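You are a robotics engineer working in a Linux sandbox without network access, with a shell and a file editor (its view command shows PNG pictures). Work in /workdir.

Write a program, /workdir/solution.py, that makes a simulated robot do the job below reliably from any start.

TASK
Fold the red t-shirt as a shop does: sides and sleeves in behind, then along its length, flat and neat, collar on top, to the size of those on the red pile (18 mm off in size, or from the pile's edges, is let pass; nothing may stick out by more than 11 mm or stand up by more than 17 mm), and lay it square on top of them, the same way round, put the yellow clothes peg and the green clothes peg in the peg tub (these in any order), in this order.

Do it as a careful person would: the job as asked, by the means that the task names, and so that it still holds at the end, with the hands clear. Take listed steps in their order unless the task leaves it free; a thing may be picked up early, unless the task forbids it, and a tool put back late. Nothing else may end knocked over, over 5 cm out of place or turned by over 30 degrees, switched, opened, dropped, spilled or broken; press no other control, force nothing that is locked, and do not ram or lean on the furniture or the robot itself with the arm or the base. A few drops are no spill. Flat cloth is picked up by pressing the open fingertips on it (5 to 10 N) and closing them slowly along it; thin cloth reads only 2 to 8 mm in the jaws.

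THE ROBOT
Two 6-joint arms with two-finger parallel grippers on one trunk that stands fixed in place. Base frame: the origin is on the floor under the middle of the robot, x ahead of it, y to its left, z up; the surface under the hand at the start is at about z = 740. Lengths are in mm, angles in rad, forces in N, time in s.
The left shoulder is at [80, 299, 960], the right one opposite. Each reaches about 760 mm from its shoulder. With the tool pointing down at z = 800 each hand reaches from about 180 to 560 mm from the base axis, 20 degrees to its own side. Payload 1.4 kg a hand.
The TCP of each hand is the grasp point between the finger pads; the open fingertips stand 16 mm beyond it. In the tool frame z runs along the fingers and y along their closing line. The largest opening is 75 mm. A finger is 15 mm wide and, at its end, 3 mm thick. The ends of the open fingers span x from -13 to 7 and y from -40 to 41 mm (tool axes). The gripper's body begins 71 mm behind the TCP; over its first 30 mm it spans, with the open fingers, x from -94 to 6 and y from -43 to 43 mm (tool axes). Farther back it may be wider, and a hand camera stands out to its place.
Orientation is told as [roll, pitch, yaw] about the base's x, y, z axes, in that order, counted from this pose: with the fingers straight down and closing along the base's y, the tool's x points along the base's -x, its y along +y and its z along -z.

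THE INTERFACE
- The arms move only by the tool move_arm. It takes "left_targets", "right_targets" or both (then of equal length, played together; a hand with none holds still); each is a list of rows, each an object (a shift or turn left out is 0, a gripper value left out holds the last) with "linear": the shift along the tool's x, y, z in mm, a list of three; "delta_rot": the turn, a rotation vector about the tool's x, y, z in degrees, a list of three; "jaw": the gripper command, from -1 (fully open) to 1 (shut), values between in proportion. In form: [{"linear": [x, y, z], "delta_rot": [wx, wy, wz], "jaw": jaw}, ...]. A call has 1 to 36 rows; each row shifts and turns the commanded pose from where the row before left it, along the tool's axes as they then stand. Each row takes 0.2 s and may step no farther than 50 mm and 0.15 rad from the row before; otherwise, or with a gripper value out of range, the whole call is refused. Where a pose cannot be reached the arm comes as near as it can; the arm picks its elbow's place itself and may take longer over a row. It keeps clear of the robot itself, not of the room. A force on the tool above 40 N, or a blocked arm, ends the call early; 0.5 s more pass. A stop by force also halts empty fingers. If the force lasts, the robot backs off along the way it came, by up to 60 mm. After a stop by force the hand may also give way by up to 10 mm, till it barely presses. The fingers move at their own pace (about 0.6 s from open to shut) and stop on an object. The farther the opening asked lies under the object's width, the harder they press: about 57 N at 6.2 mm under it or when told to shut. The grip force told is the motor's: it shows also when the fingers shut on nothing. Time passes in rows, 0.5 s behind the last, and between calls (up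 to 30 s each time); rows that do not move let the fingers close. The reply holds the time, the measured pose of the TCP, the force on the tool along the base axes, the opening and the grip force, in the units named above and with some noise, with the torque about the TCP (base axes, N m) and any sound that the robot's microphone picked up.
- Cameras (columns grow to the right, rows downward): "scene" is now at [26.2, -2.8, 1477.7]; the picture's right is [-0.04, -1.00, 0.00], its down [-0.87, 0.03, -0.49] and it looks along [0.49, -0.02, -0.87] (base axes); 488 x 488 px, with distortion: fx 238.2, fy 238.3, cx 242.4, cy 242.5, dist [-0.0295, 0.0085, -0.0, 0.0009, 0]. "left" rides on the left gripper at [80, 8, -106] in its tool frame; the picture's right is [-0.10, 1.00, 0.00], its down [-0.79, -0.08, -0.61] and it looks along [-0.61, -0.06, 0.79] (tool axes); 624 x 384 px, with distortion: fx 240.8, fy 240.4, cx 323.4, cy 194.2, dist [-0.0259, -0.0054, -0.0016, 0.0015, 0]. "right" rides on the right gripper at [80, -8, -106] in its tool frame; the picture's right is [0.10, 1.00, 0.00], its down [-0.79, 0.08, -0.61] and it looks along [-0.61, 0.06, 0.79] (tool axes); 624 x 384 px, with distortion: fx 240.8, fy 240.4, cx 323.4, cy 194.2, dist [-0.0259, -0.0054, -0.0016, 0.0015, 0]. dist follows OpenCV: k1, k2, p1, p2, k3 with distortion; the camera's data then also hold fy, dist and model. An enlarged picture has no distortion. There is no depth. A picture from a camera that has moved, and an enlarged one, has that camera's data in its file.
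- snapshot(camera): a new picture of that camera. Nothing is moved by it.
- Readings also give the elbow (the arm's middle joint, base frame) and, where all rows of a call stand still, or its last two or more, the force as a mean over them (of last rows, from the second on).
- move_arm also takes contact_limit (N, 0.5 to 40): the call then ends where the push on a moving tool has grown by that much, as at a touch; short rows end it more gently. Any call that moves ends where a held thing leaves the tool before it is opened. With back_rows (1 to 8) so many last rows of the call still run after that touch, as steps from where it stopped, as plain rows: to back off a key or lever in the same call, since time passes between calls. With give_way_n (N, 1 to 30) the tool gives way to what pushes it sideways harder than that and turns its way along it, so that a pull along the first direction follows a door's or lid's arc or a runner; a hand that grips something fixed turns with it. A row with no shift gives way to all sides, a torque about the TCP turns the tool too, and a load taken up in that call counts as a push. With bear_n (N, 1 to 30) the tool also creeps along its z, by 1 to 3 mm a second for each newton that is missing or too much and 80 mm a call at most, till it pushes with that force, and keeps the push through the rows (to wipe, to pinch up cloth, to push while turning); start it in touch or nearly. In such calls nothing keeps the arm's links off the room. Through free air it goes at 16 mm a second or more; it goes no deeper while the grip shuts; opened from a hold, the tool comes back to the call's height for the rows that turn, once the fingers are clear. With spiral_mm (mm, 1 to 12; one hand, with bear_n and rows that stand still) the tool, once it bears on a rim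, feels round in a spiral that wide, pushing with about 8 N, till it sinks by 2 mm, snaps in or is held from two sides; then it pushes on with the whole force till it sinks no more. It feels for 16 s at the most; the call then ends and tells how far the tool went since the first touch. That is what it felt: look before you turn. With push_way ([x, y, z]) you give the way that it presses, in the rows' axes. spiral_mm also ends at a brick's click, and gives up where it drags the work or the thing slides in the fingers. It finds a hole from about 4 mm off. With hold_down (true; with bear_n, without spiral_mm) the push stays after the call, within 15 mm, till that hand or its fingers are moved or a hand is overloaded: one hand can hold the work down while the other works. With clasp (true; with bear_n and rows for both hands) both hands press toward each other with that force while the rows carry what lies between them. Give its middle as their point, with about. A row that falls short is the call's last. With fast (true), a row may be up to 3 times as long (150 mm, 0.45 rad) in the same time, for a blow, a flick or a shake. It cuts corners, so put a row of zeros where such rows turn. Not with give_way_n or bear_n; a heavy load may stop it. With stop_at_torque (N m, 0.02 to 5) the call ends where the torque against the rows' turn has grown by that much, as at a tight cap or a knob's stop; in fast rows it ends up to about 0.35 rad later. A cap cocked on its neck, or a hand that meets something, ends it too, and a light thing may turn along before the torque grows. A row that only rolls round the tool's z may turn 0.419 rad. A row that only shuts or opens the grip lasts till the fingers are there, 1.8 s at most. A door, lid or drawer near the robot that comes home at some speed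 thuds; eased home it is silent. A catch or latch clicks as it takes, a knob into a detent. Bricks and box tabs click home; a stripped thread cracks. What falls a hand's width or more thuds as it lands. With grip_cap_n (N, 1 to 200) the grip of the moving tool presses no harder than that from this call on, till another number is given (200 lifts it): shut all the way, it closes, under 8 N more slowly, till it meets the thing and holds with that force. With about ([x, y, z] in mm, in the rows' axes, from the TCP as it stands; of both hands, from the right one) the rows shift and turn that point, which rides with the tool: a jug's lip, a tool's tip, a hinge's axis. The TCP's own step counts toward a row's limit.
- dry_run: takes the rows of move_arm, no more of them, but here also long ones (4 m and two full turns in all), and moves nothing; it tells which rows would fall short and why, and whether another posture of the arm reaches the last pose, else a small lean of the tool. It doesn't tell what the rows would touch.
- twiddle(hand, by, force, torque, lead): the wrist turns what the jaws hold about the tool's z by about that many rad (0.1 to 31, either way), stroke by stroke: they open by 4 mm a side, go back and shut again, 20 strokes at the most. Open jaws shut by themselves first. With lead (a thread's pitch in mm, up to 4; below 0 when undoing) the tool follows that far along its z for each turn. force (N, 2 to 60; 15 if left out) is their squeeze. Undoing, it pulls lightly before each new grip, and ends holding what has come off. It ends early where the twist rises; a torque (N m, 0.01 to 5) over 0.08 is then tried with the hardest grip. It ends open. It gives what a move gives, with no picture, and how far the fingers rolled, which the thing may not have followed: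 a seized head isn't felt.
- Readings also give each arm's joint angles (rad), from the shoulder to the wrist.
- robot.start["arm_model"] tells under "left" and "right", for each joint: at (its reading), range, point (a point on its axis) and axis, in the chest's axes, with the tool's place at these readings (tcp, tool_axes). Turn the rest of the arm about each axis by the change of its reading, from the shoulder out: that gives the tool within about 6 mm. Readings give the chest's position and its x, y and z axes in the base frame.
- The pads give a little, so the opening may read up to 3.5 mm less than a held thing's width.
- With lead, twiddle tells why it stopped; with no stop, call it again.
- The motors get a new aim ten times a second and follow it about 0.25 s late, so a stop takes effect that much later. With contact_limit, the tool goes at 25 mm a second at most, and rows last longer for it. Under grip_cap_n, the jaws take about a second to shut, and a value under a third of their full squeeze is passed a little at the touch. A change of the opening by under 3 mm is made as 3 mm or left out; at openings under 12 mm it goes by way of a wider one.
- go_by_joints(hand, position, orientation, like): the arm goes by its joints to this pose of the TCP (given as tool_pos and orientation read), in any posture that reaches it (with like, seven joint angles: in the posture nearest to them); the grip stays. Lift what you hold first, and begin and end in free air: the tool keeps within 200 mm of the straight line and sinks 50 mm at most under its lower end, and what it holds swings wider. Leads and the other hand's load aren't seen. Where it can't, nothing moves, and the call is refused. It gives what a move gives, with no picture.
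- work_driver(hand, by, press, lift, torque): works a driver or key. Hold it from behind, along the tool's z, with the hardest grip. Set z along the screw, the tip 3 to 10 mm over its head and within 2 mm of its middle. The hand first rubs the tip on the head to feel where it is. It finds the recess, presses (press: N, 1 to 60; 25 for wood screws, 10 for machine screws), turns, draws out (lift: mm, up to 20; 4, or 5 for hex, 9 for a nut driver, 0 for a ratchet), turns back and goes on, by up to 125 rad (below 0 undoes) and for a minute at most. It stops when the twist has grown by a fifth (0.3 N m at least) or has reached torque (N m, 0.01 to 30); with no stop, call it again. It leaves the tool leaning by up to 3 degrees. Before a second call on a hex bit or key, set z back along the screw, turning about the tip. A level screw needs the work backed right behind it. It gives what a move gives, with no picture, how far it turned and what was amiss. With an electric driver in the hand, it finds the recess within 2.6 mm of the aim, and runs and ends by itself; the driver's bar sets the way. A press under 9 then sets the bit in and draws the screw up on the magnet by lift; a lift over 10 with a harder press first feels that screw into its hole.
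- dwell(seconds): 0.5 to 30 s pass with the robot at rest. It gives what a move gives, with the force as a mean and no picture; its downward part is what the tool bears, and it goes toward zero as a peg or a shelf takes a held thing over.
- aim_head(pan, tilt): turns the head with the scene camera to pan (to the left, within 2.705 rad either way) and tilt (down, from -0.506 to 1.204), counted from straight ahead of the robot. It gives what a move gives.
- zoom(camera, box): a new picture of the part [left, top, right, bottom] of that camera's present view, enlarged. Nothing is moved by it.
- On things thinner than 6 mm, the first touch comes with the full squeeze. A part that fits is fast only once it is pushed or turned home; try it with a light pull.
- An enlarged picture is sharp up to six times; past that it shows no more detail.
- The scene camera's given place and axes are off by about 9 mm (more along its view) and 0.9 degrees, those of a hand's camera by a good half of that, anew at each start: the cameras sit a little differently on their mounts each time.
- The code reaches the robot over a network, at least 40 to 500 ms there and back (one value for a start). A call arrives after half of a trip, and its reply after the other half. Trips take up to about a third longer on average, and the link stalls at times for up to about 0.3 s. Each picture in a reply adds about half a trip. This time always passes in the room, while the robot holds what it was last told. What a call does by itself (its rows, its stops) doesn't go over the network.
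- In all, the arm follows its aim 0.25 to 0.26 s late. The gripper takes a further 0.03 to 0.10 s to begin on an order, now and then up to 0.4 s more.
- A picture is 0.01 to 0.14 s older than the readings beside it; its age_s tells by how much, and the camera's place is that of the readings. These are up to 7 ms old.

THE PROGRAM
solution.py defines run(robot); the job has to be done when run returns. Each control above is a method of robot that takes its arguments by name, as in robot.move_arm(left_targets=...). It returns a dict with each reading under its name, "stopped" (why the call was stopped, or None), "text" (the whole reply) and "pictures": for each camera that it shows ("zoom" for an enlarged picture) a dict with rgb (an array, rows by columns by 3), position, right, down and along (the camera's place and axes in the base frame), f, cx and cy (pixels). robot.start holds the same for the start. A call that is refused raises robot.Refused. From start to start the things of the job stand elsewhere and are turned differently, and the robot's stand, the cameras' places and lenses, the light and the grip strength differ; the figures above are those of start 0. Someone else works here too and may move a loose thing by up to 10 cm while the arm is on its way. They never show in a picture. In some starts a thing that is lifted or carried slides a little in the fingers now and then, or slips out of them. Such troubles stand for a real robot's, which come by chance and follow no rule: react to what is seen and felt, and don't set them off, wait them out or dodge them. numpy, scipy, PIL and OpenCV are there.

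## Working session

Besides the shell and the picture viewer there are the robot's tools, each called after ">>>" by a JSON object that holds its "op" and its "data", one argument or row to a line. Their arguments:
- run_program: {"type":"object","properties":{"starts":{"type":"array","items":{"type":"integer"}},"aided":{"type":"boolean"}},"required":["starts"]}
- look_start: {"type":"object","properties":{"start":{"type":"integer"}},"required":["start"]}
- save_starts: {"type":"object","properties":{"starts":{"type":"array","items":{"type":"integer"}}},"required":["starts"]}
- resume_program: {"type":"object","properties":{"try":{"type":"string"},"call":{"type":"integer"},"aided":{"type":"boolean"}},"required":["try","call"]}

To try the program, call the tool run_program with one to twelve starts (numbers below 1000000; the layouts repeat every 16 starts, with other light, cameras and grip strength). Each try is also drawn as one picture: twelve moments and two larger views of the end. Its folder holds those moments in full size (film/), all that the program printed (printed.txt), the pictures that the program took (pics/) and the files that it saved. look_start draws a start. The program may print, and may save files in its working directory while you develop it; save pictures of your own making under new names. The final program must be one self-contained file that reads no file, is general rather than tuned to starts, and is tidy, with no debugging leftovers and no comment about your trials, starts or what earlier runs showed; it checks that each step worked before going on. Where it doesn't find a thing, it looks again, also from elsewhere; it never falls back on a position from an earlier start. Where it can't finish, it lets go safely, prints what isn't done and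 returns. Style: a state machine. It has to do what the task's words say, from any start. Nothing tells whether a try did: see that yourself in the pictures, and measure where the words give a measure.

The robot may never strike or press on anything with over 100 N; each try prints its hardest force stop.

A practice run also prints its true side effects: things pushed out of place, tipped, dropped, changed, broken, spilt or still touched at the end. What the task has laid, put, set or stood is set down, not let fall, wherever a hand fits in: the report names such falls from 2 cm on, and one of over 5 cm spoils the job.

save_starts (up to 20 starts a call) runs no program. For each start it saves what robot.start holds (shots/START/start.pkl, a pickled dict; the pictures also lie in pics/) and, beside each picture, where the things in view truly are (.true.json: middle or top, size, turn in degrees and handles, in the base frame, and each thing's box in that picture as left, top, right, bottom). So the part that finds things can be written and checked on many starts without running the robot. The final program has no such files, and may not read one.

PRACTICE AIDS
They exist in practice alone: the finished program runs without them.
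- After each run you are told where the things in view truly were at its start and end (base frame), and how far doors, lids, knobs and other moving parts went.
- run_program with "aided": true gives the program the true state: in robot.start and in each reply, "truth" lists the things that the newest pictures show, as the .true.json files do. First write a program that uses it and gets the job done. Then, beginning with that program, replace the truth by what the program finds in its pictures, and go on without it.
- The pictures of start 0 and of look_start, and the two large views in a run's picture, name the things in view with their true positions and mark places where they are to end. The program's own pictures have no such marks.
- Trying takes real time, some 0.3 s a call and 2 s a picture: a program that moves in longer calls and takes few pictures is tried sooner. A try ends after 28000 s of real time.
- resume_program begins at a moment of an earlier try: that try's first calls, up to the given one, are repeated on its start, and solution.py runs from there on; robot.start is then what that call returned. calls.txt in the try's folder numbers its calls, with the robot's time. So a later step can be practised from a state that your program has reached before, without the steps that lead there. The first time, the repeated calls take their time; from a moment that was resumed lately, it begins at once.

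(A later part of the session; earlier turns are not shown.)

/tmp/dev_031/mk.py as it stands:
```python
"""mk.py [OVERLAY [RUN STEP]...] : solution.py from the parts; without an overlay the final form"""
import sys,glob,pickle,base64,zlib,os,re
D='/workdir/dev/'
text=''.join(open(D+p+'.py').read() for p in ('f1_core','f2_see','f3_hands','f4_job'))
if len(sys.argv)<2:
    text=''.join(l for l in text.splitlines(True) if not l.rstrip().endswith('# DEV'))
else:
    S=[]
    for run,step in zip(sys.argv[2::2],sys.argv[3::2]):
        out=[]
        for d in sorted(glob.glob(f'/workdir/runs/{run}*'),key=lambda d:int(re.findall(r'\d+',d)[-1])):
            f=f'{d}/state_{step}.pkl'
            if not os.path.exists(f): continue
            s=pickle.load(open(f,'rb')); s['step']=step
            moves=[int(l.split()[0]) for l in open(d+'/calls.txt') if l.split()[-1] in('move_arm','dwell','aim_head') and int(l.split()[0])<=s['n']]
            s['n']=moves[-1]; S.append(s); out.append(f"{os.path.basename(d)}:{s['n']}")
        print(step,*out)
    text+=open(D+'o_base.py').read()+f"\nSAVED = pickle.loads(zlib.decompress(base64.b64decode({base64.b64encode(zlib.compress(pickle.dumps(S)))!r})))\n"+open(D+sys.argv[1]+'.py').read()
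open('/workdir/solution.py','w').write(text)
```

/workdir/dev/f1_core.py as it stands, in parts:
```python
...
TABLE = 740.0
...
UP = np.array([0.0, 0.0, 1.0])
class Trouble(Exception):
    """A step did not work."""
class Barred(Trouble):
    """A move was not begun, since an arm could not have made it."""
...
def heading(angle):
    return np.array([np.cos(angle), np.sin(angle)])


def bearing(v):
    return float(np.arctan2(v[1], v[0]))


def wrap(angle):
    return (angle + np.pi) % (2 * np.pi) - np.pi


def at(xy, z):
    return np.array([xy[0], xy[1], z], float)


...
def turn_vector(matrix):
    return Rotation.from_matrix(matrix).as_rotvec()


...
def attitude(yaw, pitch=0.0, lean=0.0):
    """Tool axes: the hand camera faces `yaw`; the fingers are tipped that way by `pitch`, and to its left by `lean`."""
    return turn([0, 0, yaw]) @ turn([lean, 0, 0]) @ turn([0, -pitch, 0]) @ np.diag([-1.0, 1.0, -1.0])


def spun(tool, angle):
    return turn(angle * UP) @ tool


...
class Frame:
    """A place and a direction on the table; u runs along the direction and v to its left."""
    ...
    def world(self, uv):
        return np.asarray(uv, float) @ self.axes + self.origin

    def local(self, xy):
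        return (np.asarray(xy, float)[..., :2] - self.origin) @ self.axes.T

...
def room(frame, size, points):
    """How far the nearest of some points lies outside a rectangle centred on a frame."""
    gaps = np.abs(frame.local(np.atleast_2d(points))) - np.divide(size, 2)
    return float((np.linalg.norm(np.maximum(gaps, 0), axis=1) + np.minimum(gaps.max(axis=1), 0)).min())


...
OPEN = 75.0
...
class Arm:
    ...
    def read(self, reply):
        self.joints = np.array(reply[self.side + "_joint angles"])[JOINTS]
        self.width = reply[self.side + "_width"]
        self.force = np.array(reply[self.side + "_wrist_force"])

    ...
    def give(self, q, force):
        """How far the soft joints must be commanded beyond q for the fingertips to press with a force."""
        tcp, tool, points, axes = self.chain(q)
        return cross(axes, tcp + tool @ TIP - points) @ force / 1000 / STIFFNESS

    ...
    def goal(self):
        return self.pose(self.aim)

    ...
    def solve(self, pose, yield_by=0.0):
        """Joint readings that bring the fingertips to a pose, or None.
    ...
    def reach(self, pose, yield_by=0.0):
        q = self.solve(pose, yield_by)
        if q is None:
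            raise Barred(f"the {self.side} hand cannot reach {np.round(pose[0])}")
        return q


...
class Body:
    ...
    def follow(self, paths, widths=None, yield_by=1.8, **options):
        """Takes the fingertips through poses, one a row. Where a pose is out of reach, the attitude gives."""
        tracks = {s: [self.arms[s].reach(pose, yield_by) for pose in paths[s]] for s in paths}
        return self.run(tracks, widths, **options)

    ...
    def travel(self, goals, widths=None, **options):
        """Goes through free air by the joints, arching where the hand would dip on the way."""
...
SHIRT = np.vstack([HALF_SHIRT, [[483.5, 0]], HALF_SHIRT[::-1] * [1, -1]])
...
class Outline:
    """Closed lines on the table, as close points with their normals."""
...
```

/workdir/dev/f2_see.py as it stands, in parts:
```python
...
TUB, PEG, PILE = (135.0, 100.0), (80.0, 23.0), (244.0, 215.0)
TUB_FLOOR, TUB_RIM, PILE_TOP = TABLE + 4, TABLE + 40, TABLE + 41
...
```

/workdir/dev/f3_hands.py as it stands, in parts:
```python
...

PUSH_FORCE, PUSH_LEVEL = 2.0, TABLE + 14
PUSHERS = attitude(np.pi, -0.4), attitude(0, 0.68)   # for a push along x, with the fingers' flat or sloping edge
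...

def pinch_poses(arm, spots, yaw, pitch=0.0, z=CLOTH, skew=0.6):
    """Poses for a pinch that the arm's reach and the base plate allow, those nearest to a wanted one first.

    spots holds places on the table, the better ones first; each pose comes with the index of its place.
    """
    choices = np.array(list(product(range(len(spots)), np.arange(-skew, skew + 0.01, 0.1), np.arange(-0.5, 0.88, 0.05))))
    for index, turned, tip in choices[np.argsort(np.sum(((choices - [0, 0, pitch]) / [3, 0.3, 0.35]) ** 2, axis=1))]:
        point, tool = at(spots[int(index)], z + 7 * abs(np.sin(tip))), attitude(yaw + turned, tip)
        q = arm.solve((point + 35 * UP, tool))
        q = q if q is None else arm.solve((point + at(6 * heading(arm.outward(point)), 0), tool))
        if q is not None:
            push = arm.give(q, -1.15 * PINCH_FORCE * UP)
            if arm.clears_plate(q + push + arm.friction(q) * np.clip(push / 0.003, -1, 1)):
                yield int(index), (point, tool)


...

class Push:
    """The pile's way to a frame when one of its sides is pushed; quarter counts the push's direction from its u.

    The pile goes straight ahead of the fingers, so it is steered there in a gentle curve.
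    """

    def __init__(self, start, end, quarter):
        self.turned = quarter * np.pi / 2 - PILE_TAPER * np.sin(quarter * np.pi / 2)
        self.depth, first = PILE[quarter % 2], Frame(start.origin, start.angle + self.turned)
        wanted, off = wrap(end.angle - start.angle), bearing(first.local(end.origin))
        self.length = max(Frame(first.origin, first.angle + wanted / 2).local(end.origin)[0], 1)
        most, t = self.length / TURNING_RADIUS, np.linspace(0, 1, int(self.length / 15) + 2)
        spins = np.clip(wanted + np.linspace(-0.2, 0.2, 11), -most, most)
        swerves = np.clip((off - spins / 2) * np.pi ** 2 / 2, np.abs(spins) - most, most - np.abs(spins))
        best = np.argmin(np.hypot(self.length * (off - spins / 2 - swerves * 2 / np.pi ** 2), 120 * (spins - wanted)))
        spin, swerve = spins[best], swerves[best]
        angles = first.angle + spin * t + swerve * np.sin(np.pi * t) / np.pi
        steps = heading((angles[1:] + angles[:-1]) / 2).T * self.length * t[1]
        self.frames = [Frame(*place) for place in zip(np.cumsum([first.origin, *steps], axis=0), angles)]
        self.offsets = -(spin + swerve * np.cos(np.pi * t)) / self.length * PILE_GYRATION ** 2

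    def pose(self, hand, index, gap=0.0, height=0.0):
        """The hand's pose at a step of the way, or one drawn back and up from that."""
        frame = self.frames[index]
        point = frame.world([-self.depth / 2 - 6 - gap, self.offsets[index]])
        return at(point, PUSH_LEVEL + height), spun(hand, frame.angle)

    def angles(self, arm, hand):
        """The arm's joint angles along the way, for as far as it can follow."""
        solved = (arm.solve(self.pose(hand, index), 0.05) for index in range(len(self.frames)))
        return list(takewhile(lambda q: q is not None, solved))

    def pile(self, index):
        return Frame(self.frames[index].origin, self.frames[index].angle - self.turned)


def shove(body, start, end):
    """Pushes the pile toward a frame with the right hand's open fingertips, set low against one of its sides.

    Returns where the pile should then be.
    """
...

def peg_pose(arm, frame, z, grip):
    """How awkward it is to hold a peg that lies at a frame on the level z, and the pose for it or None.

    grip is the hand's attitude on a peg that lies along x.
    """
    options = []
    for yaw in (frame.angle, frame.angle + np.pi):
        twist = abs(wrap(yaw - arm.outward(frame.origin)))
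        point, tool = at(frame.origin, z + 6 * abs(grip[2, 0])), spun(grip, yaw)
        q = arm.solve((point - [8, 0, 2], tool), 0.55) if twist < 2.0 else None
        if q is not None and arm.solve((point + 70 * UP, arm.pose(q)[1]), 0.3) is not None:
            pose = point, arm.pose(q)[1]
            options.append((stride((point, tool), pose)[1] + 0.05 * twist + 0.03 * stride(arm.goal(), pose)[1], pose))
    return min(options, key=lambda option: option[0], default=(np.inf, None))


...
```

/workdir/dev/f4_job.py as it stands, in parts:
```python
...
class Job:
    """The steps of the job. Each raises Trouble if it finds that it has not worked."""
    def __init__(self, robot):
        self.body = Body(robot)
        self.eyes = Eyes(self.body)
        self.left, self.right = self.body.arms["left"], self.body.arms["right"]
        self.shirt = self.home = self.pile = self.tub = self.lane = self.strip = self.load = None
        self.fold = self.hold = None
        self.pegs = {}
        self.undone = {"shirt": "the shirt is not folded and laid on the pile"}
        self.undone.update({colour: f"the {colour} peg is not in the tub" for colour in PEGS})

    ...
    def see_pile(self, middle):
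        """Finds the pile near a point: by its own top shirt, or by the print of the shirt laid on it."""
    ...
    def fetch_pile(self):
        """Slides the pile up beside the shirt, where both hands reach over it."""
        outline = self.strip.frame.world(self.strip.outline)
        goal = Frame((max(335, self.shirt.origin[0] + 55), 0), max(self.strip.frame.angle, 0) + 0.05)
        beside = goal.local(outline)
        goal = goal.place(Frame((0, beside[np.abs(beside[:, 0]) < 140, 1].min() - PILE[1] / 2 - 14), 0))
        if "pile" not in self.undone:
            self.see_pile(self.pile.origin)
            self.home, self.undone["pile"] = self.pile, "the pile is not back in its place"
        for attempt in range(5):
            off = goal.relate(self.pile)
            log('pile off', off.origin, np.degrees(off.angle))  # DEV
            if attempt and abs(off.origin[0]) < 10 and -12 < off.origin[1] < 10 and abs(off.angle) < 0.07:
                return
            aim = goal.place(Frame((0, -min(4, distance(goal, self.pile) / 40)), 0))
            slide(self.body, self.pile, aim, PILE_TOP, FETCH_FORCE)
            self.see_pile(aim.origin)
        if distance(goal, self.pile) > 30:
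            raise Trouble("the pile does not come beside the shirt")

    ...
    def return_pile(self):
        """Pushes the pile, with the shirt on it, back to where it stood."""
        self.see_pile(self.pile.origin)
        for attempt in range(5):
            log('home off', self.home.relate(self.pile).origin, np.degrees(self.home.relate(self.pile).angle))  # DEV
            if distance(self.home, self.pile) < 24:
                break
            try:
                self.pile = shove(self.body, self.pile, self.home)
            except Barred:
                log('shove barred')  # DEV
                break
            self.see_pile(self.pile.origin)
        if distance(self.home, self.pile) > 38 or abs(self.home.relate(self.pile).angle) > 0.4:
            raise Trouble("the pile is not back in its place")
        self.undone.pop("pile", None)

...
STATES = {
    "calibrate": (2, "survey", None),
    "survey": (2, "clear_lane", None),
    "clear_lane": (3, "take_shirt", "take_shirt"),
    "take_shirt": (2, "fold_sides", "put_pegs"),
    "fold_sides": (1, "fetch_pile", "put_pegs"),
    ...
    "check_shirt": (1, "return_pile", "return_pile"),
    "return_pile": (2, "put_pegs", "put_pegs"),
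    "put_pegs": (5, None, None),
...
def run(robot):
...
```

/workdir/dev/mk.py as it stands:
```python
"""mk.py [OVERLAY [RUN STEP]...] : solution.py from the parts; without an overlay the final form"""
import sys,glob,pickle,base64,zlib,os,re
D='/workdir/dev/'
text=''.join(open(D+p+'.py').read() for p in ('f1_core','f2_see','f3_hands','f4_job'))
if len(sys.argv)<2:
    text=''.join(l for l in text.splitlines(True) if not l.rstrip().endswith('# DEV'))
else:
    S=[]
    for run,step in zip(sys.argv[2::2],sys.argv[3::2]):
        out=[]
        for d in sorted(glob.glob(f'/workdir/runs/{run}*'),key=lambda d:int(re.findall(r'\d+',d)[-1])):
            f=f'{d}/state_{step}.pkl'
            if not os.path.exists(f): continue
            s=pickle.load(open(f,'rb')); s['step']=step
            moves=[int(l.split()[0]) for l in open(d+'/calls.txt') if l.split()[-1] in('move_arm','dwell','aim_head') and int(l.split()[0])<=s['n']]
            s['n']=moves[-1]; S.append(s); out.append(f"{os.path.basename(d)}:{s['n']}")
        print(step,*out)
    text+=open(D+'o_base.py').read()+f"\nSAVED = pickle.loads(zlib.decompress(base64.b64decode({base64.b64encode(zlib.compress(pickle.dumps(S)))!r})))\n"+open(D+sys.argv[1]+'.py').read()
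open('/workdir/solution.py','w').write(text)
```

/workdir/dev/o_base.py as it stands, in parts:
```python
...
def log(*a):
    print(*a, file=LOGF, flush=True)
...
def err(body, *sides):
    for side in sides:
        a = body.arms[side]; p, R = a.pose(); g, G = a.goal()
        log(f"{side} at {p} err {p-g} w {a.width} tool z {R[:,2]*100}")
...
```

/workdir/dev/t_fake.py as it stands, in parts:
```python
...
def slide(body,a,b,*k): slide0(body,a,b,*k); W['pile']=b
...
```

```bash
cd /workdir/dev; mkdir -p old/v037; cp f?_*.py old/v037/
python3 - <<'E'
import re
s=open('f3_hands.py').read()
a=s.index('PUSH_FORCE, PUSH_LEVEL'); b=s.index('def pinch_poses')
s=s[:a]+'''PUSH_FORCE = 1.3
PILE_SLANTS = (-0.1, -0.075, 0.0, 0.075)   # how far each side of the pile is off square
PILE_GYRATION, TURNING_RADIUS = 115.0, 500.0

# For a push along x: the hand's attitude, its opening, the fingertips' height and the longest stroke.
# Two open fingertips guide the pile; shut ones get at it in more places, but it may turn off them.
PUSHERS = ((attitude(np.pi, -0.38), OPEN, 12.0, 480.0),
           (attitude(-np.pi / 2, 0, 0.35), 0.0, 15.0, 90.0),
           (attitude(np.pi / 2, 0, -0.35), 0.0, 15.0, 90.0))


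'''+s[b:]
a=s.index('class Push:'); b=s.index('def peg_pose')
s=s[:a]+'''class Push:
    """A stroke that takes the pile toward a frame; quarter counts the push's direction from the pile's u.

    The pile goes straight ahead of the fingers, so it is steered in a gentle curve, for as far as the arm can follow.
    """

    def __init__(self, arm, start, end, quarter, pusher):
        self.hand, self.opening, self.height, stroke = pusher
        self.turned = quarter * np.pi / 2 + PILE_SLANTS[quarter]
        first, wanted = Frame(start.origin, start.angle + self.turned), wrap(end.angle - start.angle)
        self.length = length = max(Frame(first.origin, first.angle + wanted / 2).local(end.origin)[0], 1)
        off, most, t = bearing(first.local(end.origin)), length / TURNING_RADIUS, np.linspace(0, 1, int(length / 15) + 2)
        spins = np.clip(wanted + np.linspace(-0.2, 0.2, 11), -most, most)
        swerves = np.clip((off - spins / 2) * np.pi ** 2 / 2, np.abs(spins) - most, most - np.abs(spins))
        best = np.argmin(np.hypot(length * (off - spins / 2 - swerves * 2 / np.pi ** 2), 120 * (spins - wanted)))
        angles = (first.angle + spins[best] * t + swerves[best] * np.sin(np.pi * t) / np.pi)[t * length <= stroke]
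        steps = heading((angles[1:] + angles[:-1]) / 2).T * length * t[1]
        self.frames = [Frame(*place) for place in zip(np.cumsum([first.origin, *steps], axis=0), angles)]
        self.touch = np.array([-PILE[quarter % 2] / 2 - 6, -np.diff(angles).mean() / (length * t[1]) * PILE_GYRATION ** 2])
        solved = (arm.solve(self.pose(index), 0.05 if self.opening else 0.2) for index in range(len(self.frames)))
        self.track = list(takewhile(lambda q: q is not None, solved))

    def pose(self, index, gap=0.0, rise=0.0):
        """The hand's pose at a step of the way, or one drawn back and up from that."""
        frame = self.frames[index]
        return at(frame.world(self.touch - [gap, 0]), TABLE + self.height + rise), spun(self.hand, frame.angle)

    def pile(self, index):
        return Frame(self.frames[index].origin, self.frames[index].angle - self.turned)


def shove(body, start, end, rise):
    """Pushes the pile toward a frame with the right hand's fingertips, set low against one of its sides.

    rise is added to their height. Returns where the pile should then be.
    """
    arm = body.arms["right"]
    pushes = [Push(arm, start, end, quarter, (hand, opening, height + rise, stroke))
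              for quarter in range(4) for hand, opening, height, stroke in PUSHERS]
    for push in sorted(pushes, key=lambda push: -len(push.track) - push.length / 1000):
        last = len(push.track) - 1
        if last < 2:
            break
        pressed = [q + arm.give(q, at(PUSH_FORCE * frame.axes[0], 0)) for q, frame in zip(push.track, push.frames)]
        try:
            body.travel({"right": push.pose(0, 24, 120)}, {"right": push.opening})
            body.follow({"right": [push.pose(0, 24, height) for height in (85, 56, 34, 19, 9, 4)]}, yield_by=0.3)
            log('shove', 'flat' if push.opening else 'poker', start.origin, round(np.degrees(start.angle), 1), 'turned', round(np.degrees(push.turned)), 'ahead', round(push.length), last, len(push.frames) - 1, 'offset', round(push.touch[1]), 'to', push.pile(last).origin, round(np.degrees(push.pile(last).angle), 1)); err(body, "right")  # DEV
            body.run({"right": [arm.reach(push.pose(0, *back), 0.3) for back in ((16, 2), (7, 1))] + pressed})
        except Barred:
            log('barred')  # DEV
            body.travel({"right": (at(arm.goal()[0], TABLE + 135), arm.goal()[1])})
            continue
        short = push.frames[last].local(push.pose(last)[0])[0] - push.frames[last].local(arm.pose()[0])[0]
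        log('shoved', arm.pose()[0] - push.pose(last)[0], arm.force, np.degrees(turn_vector(arm.pose()[1] @ push.pose(last)[1].T)))  # DEV
        body.follow({"right": [push.pose(last, *back) for back in ((8, 2), (20, 7), (26, 25), (26, 70), (26, 120))]})
        if short > 25:
            raise Trouble("the fingers stuck on the way")
        return push.pile(last)
    raise Barred("the hand cannot get at the pile's side")


'''+s[b:]
open('f3_hands.py','w').write(s)
s=open('f4_job.py').read()
s=s.replace('''        for attempt in range(5):
            log('home off\'''','''        for _ in range(9):
            log('home off\'''')
s=s.replace('''                self.pile = shove(self.body, self.pile, self.home)
            except Barred:
                log('shove barred')  # DEV
                break
''','''                self.pile = shove(self.body, self.pile, self.home, self.push_rise)
            except Barred:
                log('shove barred')  # DEV
                break
            except Trouble:
                self.push_rise += 4
                raise
''')
s=s.replace("        self.pegs = {}\n","        self.pegs, self.push_rise = {}, 0.0\n")
s=s.replace('"return_pile": (2,','"return_pile": (3,')
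open('f4_job.py','w').write(s)
E
cat t_fake.py; cat o_plain.py; python3 t_fake.py 2 4 5 10 11 12 13 >/dev/null 2>&1; ls /tmp/f; grep -E '^(shove |home off|TROUBLE|barred)' /tmp/f/log.txt | tail -70
```

```text
import sys; sys.path.insert(0,'/workdir/dev')
from fake import *
from layouts import PILE
import clear, clear2
PILE.update({3:(403,-647,1),10:(340,-651,16)})
RAD=np.array([45,45,47,43,22,14,13,15.]); BP=np.array([55.6,17,17,1,1,13.6,184,876,70,62,0,470])
os.makedirs('/tmp/f',exist_ok=True); os.chdir('/tmp/f'); open('log.txt','w')
m=load(); del sys.modules['sol']
class F(Fake):
    def move_arm(s,**k):
        n=max(len(k.get(h+'_targets',[])) for h in s.A); G=[]
        for i in range(n):
            r=Fake.move_arm(s,**{a:v[i:i+1] for a,v in k.items() if a.endswith('targets')}); s.r['time_s']-=0.5
            q={h:np.array(r[h+'_joint angles'])[m.JOINTS] for h in s.A}
            G.append(min([clear.gap(s.A,q['left'],q['right'],RAD,True)]+[(lambda g:(g[0]+8,h+' '+g[1],g[2]))(clear2.bodygap(s.A[h],q[h],BP,True)) for h in s.A])+(i,))
            B=s.A['left'].bulk(q['left']); fr=(B[:,1]+B[:,3]-W['fridge'])[B[:,0]+B[:,3]>270].max(initial=-99)
            if fr>-20: G.append((-fr,'fridge','',i))
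        s.r['time_s']+=0.5
        for h in s.A:
            if s.r[h+'_width']<=3: s.r[h+'_width']=18 if W.get('peg') else 6.5
        g=min(G); fr=sys._getframe(1); names=[]
        while fr:
            if fr.f_code.co_filename.endswith('solution.py') and fr.f_code.co_name not in ('g','send','run','follow'): names.append(f'{fr.f_code.co_name}:{fr.f_lineno}')
            fr=fr.f_back
        if g[0]<LIM: print('   gap',round(g[0]),*g[1:],n,*names)
        return dict(s.r)
LIM=float(os.environ.get('LIM',9)); W={}
fr=lambda t:m.Frame(t['centre'],np.radians(t['yaw']))
slide0,grip0=m.slide,m.Body.grip
def slide(body,a,b,*k): slide0(body,a,b,*k); W['pile']=b
def grip(body,sides,opening,**k):
    if k.get('grip_cap_n')==m.PEG_GRIP:
        p=body.arms['left'].goal()[0]; W['peg']=min(m.PEGS,key=lambda c:np.linalg.norm(W[c].origin-p[:2]))
    elif W.get('peg'):
        p,R=body.arms['left'].goal(); W[W.pop('peg')]=m.Frame(p,m.facing(R)[0])
    return grip0(body,sides,opening,**k)
shove0=m.shove
def shove(body,a,b):
    W['pile']=shove0(body,a,b); return W['pile']
m.shove=shove
m.slide,m.Body.grip=slide,grip; m.save_view=lambda *a:0
for s in map(int,sys.argv[1:]):
    st=pickle.load(open(f'/workdir/shots/{s}/start.pkl','rb'))
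    T={}
    for f in glob.glob(f'/workdir/shots/{s}/pics/*.true.json'):
        for t in json.load(open(f))['things']: T[t['name']]=t
    p=PILE.get(s%16,(420,-660,0)); T['red t-shirt'].setdefault('top_z',0); T['folded red t-shirt']=dict(name='folded red t-shirt',centre=[p[0],p[1],771],yaw=p[2]-90)
    st['truth']=list(T.values())+[dict(name='folded red t-shirt',centre=[p[0],p[1],750],yaw=p[2]-90)]; t=T['red t-shirt']; hem=np.array(t['own_corners'])[:2,:2].mean(0)
    W.clear(); W.update(pile=m.Frame(p,np.radians(p[2])),fridge=T['peg tub']['centre'][1]+260,**{c:fr(T[c+' clothes peg']) for c in m.PEGS})
    m.find_flat_shirt=lambda v: m.Frame(hem,m.bearing(np.array(t['neck'][:2])-hem))
    m.Eyes.fit_arms=lambda self,shots,shirt:(shirt,0); m.Eyes.fit_scene=lambda *a:0; m.Eyes.fit_mount=lambda *a:0
    m.survey_poses=lambda *a:[]
    m.fit_pattern=lambda v,o,g,*a:(g,1)
    m.find_pile=lambda *a:W['pile']; m.find_tub=lambda v:fr(T['peg tub']); m.find_peg=lambda v,c:W[c]
    m.find_load=lambda *a:m.Outline([m.rectangle(85,85)+[-35,0]]); m.find_loaded_pile=lambda *a:W["pile"]
    def outline(view,z,pile=None):
        job=m.JOB[0]
        if z>760: return m.rim(W['pile'],m.PILE)
        P=m.Outline([m.SHIRT]).points; P[:,1]=np.clip(P[:,1],-105,105)
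        return job.lane.world(P+[0,3])
    m.cloth_outline=outline
    try: print(s); m.run(F(m,st))
    except Exception as e:
        import traceback; print(s,traceback.format_exc()[-500:])
def setup(job): pass
a0.jpg
a0.pkl
a0left.jpg
a0right.jpg
a0right.pkl
a1.jpg
a1.pkl
a1left.jpg
a1right.jpg
a1right.pkl
a2.jpg
a2.pkl
a2right.jpg
a2right.pkl
a3.jpg
a4.jpg
a4.pkl
a4left.jpg
a4left.pkl
a4right.jpg
a4right.pkl
a5.jpg
a5.pkl
a9right.jpg
a9right.pkl
b0.jpg
b0.pkl
b1.jpg
b1.pkl
b1left.jpg
b1left.pkl
b1right.jpg
b1right.pkl
b2.jpg
b2.pkl
b2left.jpg
b2left.pkl
b2right.jpg
b2right.pkl
b3.jpg
b3.pkl
b4.jpg
b4.pkl
c0.jpg
c0.pkl
c1.jpg
c1.pkl
c1left.jpg
c1left.pkl
c1right.jpg
c1right.pkl
c2.jpg
c2.pkl
c2left.jpg
c2left.pkl
c2right.jpg
c2right.pkl
c3.jpg
c3.pkl
c3left.jpg
c3left.pkl
c3right.jpg
c3right.pkl
c4.jpg
c4.pkl
c4left.jpg
c4left.pkl
c4right.jpg
c4right.pkl
cal.pkl
claspleft.jpg
claspleft.pkl
claspright.jpg
claspright.pkl
d.pkl
d0.jpg
d0.pkl
d0right.jpg
d0right.pkl
d0z.jpg
d0z.pkl
d1.jpg
d1.pkl
d1left.jpg
d1left.pkl
d1right.jpg
d1right.pkl
d2.jpg
d2.pkl
d2left.jpg
d2left.pkl
d2right.jpg
d2right.pkl
d3.jpg
d3.pkl
d4.jpg
d4.pkl
d4left.jpg
d4left.pkl
d4right.jpg
d4right.pkl
d5.jpg
d5.pkl
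d5right.jpg
d5right.pkl
d6.jpg
d6.pkl
d6right.jpg
d6right.pkl
d7.jpg
d7.pkl
drag781right.jpg
drag781right.pkl
drag789right.jpg
drag789right.pkl
e0.jpg
e0.pkl
e1.jpg
e1.pkl
e1left.jpg
e1left.pkl
e1right.jpg
e1right.pkl
e2.jpg
e2.pkl
e2left.jpg
e2left.pkl
e2right.jpg
e2right.pkl
e3.jpg
e3.pkl
e4.jpg
e4.pkl
e4left.jpg
e4left.pkl
e4right.jpg
e4right.pkl
e5.jpg
e5.pkl
e5z.jpg
e5z.pkl
f0.jpg
f0.pkl
f0left.jpg
f0left.pkl
f0right.jpg
f0right.pkl
f1.jpg
f1.pkl
f1left.jpg
f1left.pkl
f1right.jpg
f1right.pkl
f2.jpg
f2.pkl
f2left.jpg
f2left.pkl
f2right.jpg
f2right.pkl
f3.jpg
f3.pkl
f3left.jpg
f3left.pkl
f3right.jpg
f3right.pkl
f4.jpg
f4.pkl
g0.jpg
g0.pkl
g0right.jpg
g0right.pkl
g1.jpg
g1.pkl
g1right.jpg
g1right.pkl
g2.jpg
g2.pkl
h.pkl
log.txt
p0.jpg
p0.pkl
p1.jpg
p1.pkl
pegleft.jpg
pegleft.pkl
pile.jpg
pile.pkl
pileright.jpg
push0right.jpg
push0right.pkl
push1right.jpg
push1right.pkl
r0.jpg
r0.pkl
r1.jpg
r1.pkl
s0.jpg
s0.pkl
s1.jpg
s1.pkl
s2.jpg
s2.pkl
s3.jpg
s3.pkl
s3left.jpg
s3left.pkl
s3right.jpg
s3right.pkl
shove-1right.jpg
shove-1right.pkl
shove1left.jpg
shove1left.pkl
shove1right.jpg
shove1right.pkl
state_calibrate.pkl
state_check_shirt.pkl
state_clear_lane.pkl
state_clear_pegs.pkl
state_end.pkl
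state_fetch_pile.pkl
state_fold_length.pkl
state_fold_side.pkl
state_fold_sides.pkl
state_lay_on_pile.pkl
state_pat.pkl
state_put_pegs.pkl
state_return_pile.pkl
state_roll.pkl
state_setup.pkl
state_stack.pkl
state_survey.pkl
state_swing.pkl
state_take_middle.pkl
state_take_shirt.pkl
state_take_up.pkl
state_test_drags.pkl
state_tow.pkl
state_tuck.pkl
state_turn_over.pkl
trouble.jpg
home off [-105.   -0.] 5.729577951308237
shove 0.4 [ 350. -680.] turned 0 ahead 105 7 7 to [ 454.8 -677.1] -0.0
home off [-0.2  2.9] 0.0
home off [ -4.2 119.9] 0.0
shove -0.6 [ 370. -603.] turned 274 ahead 120 8 8 to [ 370.1 -722.9] -2.0
home off [0.1 0.1] 2.5444437451708134e-14
home off [-100.5  -36.6] 5.729577951308237
shove -0.6 [ 350. -684.] turned 0 ahead 102 7 7 to [ 449.7 -706.5] -15.4
home off [  0.9 -23.7] 4.58366236104659
home off [20.7 72.1] 0.0
shove -0.6 [ 340. -576.] turned 274 ahead 70 5 5 to [ 361.8 -642.9] 13.7
home off [23.2  1.8] -2.2918311805232694
home off [-70.  -0.] 5.729577951308237
shove 0.4 [ 350. -660.] turned 0 ahead 70 5 5 to [ 419.8 -657.1] -0.0
home off [-0.2  2.9] 0.0
home off [-237.7  -50.5] 5.729577951308237
shove -0.6 [ 350. -609.] turned 0 ahead 240 16 16 to [ 589.6 -615.4] -7.4
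home off [-2.  -6.9] 4.58366236104659
home off [-70.  -0.] 5.729577951308237
shove 0.4 [ 350. -660.] turned 0 ahead 70 5 5 to [ 419.8 -657.1] -0.0
home off [-0.2  2.9] 0.0
```

```bash
cd /workdir/dev; rm -f /tmp/f/*.jpg /tmp/f/*.pkl
sed -i 's/^def shove(body,a,b):/def shove(body,a,b,*k):/; s/W\[.pile.\]=shove0(body,a,b); return/W["pile"]=shove0(body,a,b,*k); return/; s/PILE.update({3:(403,-647,1),10:(340,-651,16)})/PILE.update({3:(403,-647,1),10:(340,-651,16),11:(483,-656,7),13:(397,-600,-10),1:(358,-585,5),7:(347,-588,-12),9:(362,-474,13),14:(362,-510,6),8:(361,-420,2)})/' t_fake.py
python3 mk.py o_plain; time python3 t_fake.py 0 1 2 3 4 5 6 7 10 11 12 13 2>&1 | cut -c1-200 | tail -60; grep -E '^(shove |home off|TROUBLE|barred|===== calib)' /tmp/f/log.txt | cut -c1-150
```

```text
0
t 163.89999999999958 undone []
1
t 160.09999999999977 undone []
2
t 209.79999999999742 undone []
3
t 194.89999999999813 undone []
4
t 184.29999999999865 undone []
5
t 204.2999999999976 undone []
6
   gap -3 left cam plate 5 8 take_peg:1582 move_peg:1592 put_pegs:1640
   gap 1 left cam plate 0 1 grip:424 take_peg:1583 move_peg:1592 put_pegs:1640
t 196.19999999999806 undone []
7
t 178.49999999999883 undone []
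10
   gap 6 left cam plate 5 8 take_peg:1582 move_peg:1592 put_pegs:1640
t 181.89999999999873 undone []
11
t 212.39999999999728 undone []
12
t 213.19999999999723 undone []
13
t 178.69999999999885 undone []
===== calibrate 0 0.0 wall 14748
home off [-15.5 203.4] 3.86478897565412
shove flat [ 351.1 -321.3] 2.9 turned 274 ahead 204 14 14 offset 4 to [ 363.  -524.8] -1.0
home off [0.  0.2] 0.0
===== calibrate 0 0.0 wall 14751
home off [ 16.1 263.3] -2.1352110243458884
shove flat [ 351.1 -321.3] 2.9 turned 274 ahead 262 18 18 offset 0 to [ 358.  -582.9] 2.7
home off [0.2 2.1] -2.291831180523295
===== calibrate 0 0.0 wall 14754
home off [-103.9  358.7] 2.8647889756541316
shove flat [ 351.1 -321.3] 2.9 turned 274 ahead 367 14 25 offset 0 to [ 407.3 -518.6] 15.5
home off [-47.7 161.4] 15.52355672220979
shove poker [ 407.3 -518.6] 15.5 turned 274 ahead 168 6 6 offset 13 to [ 432.8 -598.5] 10.8
home off [-22.2  81.5] 10.815523396455347
shove poker [ 432.8 -598.5] 10.8 turned 274 ahead 84 6 6 offset 26 to [ 447.9 -681.1] 1.2
home off [-7.1 -1.1] 1.183400817696779
===== calibrate 0 0.0 wall 14758
home off [-46.2 326.5] 1.8647889756541174
shove flat [ 351.1 -321.3] 2.9 turned 274 ahead 329 19 22 offset 1 to [ 397.9 -601.9] 3.1
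home off [-4.3 45.2] 2.099950349500088
shove poker [ 397.9 -601.9] 3.1 turned 274 ahead 45 4 4 offset 11 to [ 403. -647.] 1.0
home off [-0.  0.] 0.0
===== calibrate 0 0.0 wall 14761
home off [-30.8 376.3] 4.864788975654134
shove flat [ 352.3 -345.8] 2.9 turned 274 ahead 377 20 26 offset 3 to [ 367.3 -635.6] -3.0
home off [-5.7 87.3] -1.0060831367109482
shove poker [ 367.3 -635.6] -3.0 turned 274 ahead 87 6 6 offset -3 to [ 370. -723.] -2.0
home off [0. 0.] -2.5444437451708134e-14
===== calibrate 0 0.0 wall 14764
home off [-213.3  280.2] 22.864788975654108
shove flat [ 352.4 -347.8] 2.9 turned 274 ahead 328 22 22 offset 8 to [ 390.8 -672.2] -8.5
home off [-66.3 -11.5] 11.45915590261645
shove poker [ 390.8 -672.2] -8.5 turned -6 ahead 66 5 5 offset 26 to [ 453.7 -692.7] -16.1
home off [-0.1 -9.3] 3.865151161264377
===== calibrate 0 0.0 wall 14768
home off [-78.9 346.1] 1.8647889756541174
shove flat [ 351.1 -321.3] 2.9 turned 274 ahead 352 15 24 offset 1 to [ 407.9 -533.4] 12.7
home off [-25.8 133.1] 11.744733701501508
shove poker [ 407.9 -533.4] 12.7 turned 274 ahead 136 6 6 offset 17 to [ 428.  -612.2] 6.8
home off [-7.1 54. ] 5.8446533540637695
shove poker [ 428.  -612.2] 6.8 turned 274 ahead 54 4 4 offset 25 to [ 435.9 -666. ] 1.0
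home off [-0.1  0. ] 0.0
===== calibrate 0 0.0 wall 14773
home off [-51.5 261.7] 14.864788975654124
shove flat [ 351.1 -321.3] 2.9 turned 274 ahead 267 18 18 offset 13 to [ 347.  -587.2] -12.0
home off [-0.1  0.7] -2.5444437451708134e-14
===== calibrate 0 0.0 wall 14777
home off [101.5 313.9] -13.135211024345866
shove flat [ 351.1 -321.3] 2.9 turned 274 ahead 318 19 22 offset -1 to [ 351.6 -595.3] -0.3
home off [26.5 50.3] -16.278947985021617
shove poker [ 351.6 -595.3] -0.3 turned 274 ahead 52 4 4 offset -26 to [ 358.  -646.9] 5.7
home off [18.4 -1. ] -10.321491116604083
===== calibrate 0 0.0 wall 14781
home off [-90.2 348.3] -4.135211024345866
shove flat [ 351.1 -321.3] 2.9 turned 274 ahead 352 13 24 offset -7 to [ 404.4 -503.5] 18.1
home off [-59.4 161. ] 11.065711009818918
shove poker [ 404.4 -503.5] 18.1 turned 274 ahead 169 6 6 offset -7 to [ 439.2 -580.3] 20.8
home off [-34.2  80.5] 13.792131170112334
shove poker [ 439.2 -580.3] 20.8 turned 274 ahead 86 6 6 offset 26 to [ 468.7 -660.5] 11.0
home off [-14.7  -2.8] 3.9870395408600436
===== calibrate 0 0.0 wall 14784
home off [-291.6  228.4] 14.864788975654124
shove flat [ 355.3 -324.9] 2.9 turned 274 ahead 283 19 19 offset 3 to [ 410.8 -602. ] -0.5
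home off [-179.7  -31. ] 11.45915590261645
shove poker [ 410.8 -602. ] -0.5 turned -6 ahead 180 6 6 offset -7 to [ 500.4 -608.6] 2.3
home off [-90.7 -18.8] 14.263647604928495
shove poker [ 500.4 -608.6] 2.3 turned -6 ahead 91 6 6 offset 26 to [ 577.7 -619.3] -6.7
home off [-12.9 -13.3] 5.312024098571255
===== calibrate 0 0.0 wall 14787
home off [-93.6 266.5] 12.86478897565412
shove flat [ 351.1 -321.3] 2.9 turned 274 ahead 279 19 19 offset 7 to [ 389.  -597.5] -5.4
home off [-8.3  1.1] 4.583662361046539
real	0m43.025s
user	0m42.538s
sys	0m0.576s
```

```bash
cd /workdir/dev; cat > o_dry2.py <<'E'

def probe(job, name, spot, tool):
    body, arm = job.body, job.right
    try:
        body.travel({'right': (at(spot, TABLE + 135), tool)}, {'right': 0})
        body.follow({'right': [(at(spot, TABLE + h), tool) for h in (95, 65, 45, 32, 22, 17)]}, yield_by=0.05)
        out = [round(arm.pose()[0][2] - TABLE, 1)]
        qs = [arm.reach((at(spot, TABLE + h), tool), 0.05) for h in np.linspace(16, 0, 12)]
        body.run({'right': qs + [qs[-1] + arm.give(qs[-1], -f * UP) for f in (0.5, 1, 1.5, 2)]}); out.append((round(arm.pose()[0][2] - TABLE, 1), arm.force[2]))
        log('PROBE', name, np.round(spot), out)
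        body.follow({'right': [(at(spot, TABLE + h), tool) for h in (15, 35, 70, 135)]}, yield_by=0.3)
    except Barred as e:
        log('PROBE', name, 'barred')
        body.travel({'right': (at(arm.goal()[0], TABLE + 135), arm.goal()[1])})
def test_drags(job, k=0):
    home = job.home; edge = job.shirt.origin[0] - 5
    spot = home.world([-122 - 45, -10])
    if not k:
        if spot[0] > max(edge, 225): probe(job, 'poker x', spot, spun(PUSHERS[0][0], home.angle))
        spot = home.world([0, 107 + 45])
        if job.shirt.local(spot)[1] < -205: probe(job, 'poker y', spot, spun(PUSHERS[1][0], home.angle - np.pi / 2))
    if home.origin[0] > 400 and not (k and home.origin[0] < 440):
        goal = Frame((350 + 25 * k, home.origin[1] + 15 * k), home.angle + (0.2 if k else 0.05))
    else:
        outline = Outline([job.shirt.world(SHIRT)]).points; a = home.angle + 0.08 * k
        d = max([d for d in range(0, 200, 5) if room(Frame(home.origin + [-10 * k, d], a), PILE, outline) > 12] + [0])
        goal = Frame(home.origin + [-10 * k, d], a)
    slide(job.body, job.pile, goal, PILE_TOP, 13); job.pile = goal
def survey(job):
    job.see_pile(job.shirt.world([170, -400])); job.home = job.pile; log('VARIANT', job.lay)
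def setup(job):
    globals().update(PUSHERS=PUSHERS[1:])
    Job.test_drags = test_drags; Job.survey = survey; Job.drags2 = lambda job: test_drags(job, 1); Job.return2 = Job.return_pile
    STATES.update(survey=(2, 'test_drags', None), test_drags=(1, 'return_pile', 'return_pile'), return_pile=(2, 'drags2', 'drags2'), drags2=(1, 'return2', 'return2'), return2=(2, None, None))
E
python3 mk.py o_dry2; python3 t_fake.py 2 4 12 2>&1 | cut -c1-200; grep -E '^(shove |home off|TROUBLE|barred|PROBE|===== calib)' /tmp/f/log.txt | cut -c1-150
```

```text
2
t 84.70000000000051 undone ['shirt', 'green', 'yellow']
4
4 ule>
    try: print(s); m.run(F(m,st))
                   ~~~~~^^^^^^^^^
  File "/workdir/solution.py", line 1796, in run
    mark(job, state); getattr(job, state)()
                      ~~~~~~~~~~~~~~~~~~~^^
  File "/workdir/solution.py", line 1830, in test_drags
    if job.shirt.local(spot)[1] < -205: probe(job, 'poker y', spot, spun(PUSHERS[1][0], home.angle - np.pi / 2))
                                                                         ~~~~~~~^^^
IndexError: tuple index out of range

12
12 fake.py", line 62, in <module>
    try: print(s); m.run(F(m,st))
                   ~~~~~^^^^^^^^^
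  File "/workdir/solution.py", line 1796, in run
    mark(job, state); getattr(job, state)()
                      ~~~~~~~~~~~~~~~~~~~^^
  File "/workdir/solution.py", line 1828, in test_drags
    if spot[0] > max(edge, 225): probe(job, 'poker x', spot, spun(PUSHERS[0][0], home.angle))
                                                                  ~~~~~~~^^^
IndexError: tuple index out of range

===== calibrate 0 0.0 wall 14823
PROBE poker x [ 288. -690.] [np.float64(17.1), (np.float64(-6.7), np.float64(0.3))]
PROBE poker y [ 455. -528.] [np.float64(17.1), (np.float64(-6.8), np.float64(0.3))]
home off [-105.   -0.] 2.864788975654106
shove poker [ 350. -680.] 2.9 turned -6 ahead 105 6 6 offset 3 to [ 439.7 -683.2] 1.7
home off [-15.3  -3.2] 1.670678572736712
home off [-80.  15.] 11.459155902616475
shove poker [ 375. -665.] 11.5 turned -6 ahead 80 6 6 offset 26 to [ 454.9 -663.4] 2.3
home off [-0.1 16.6] 2.291831180523295
===== calibrate 0 0.0 wall 14824
===== calibrate 0 0.0 wall 14824
```

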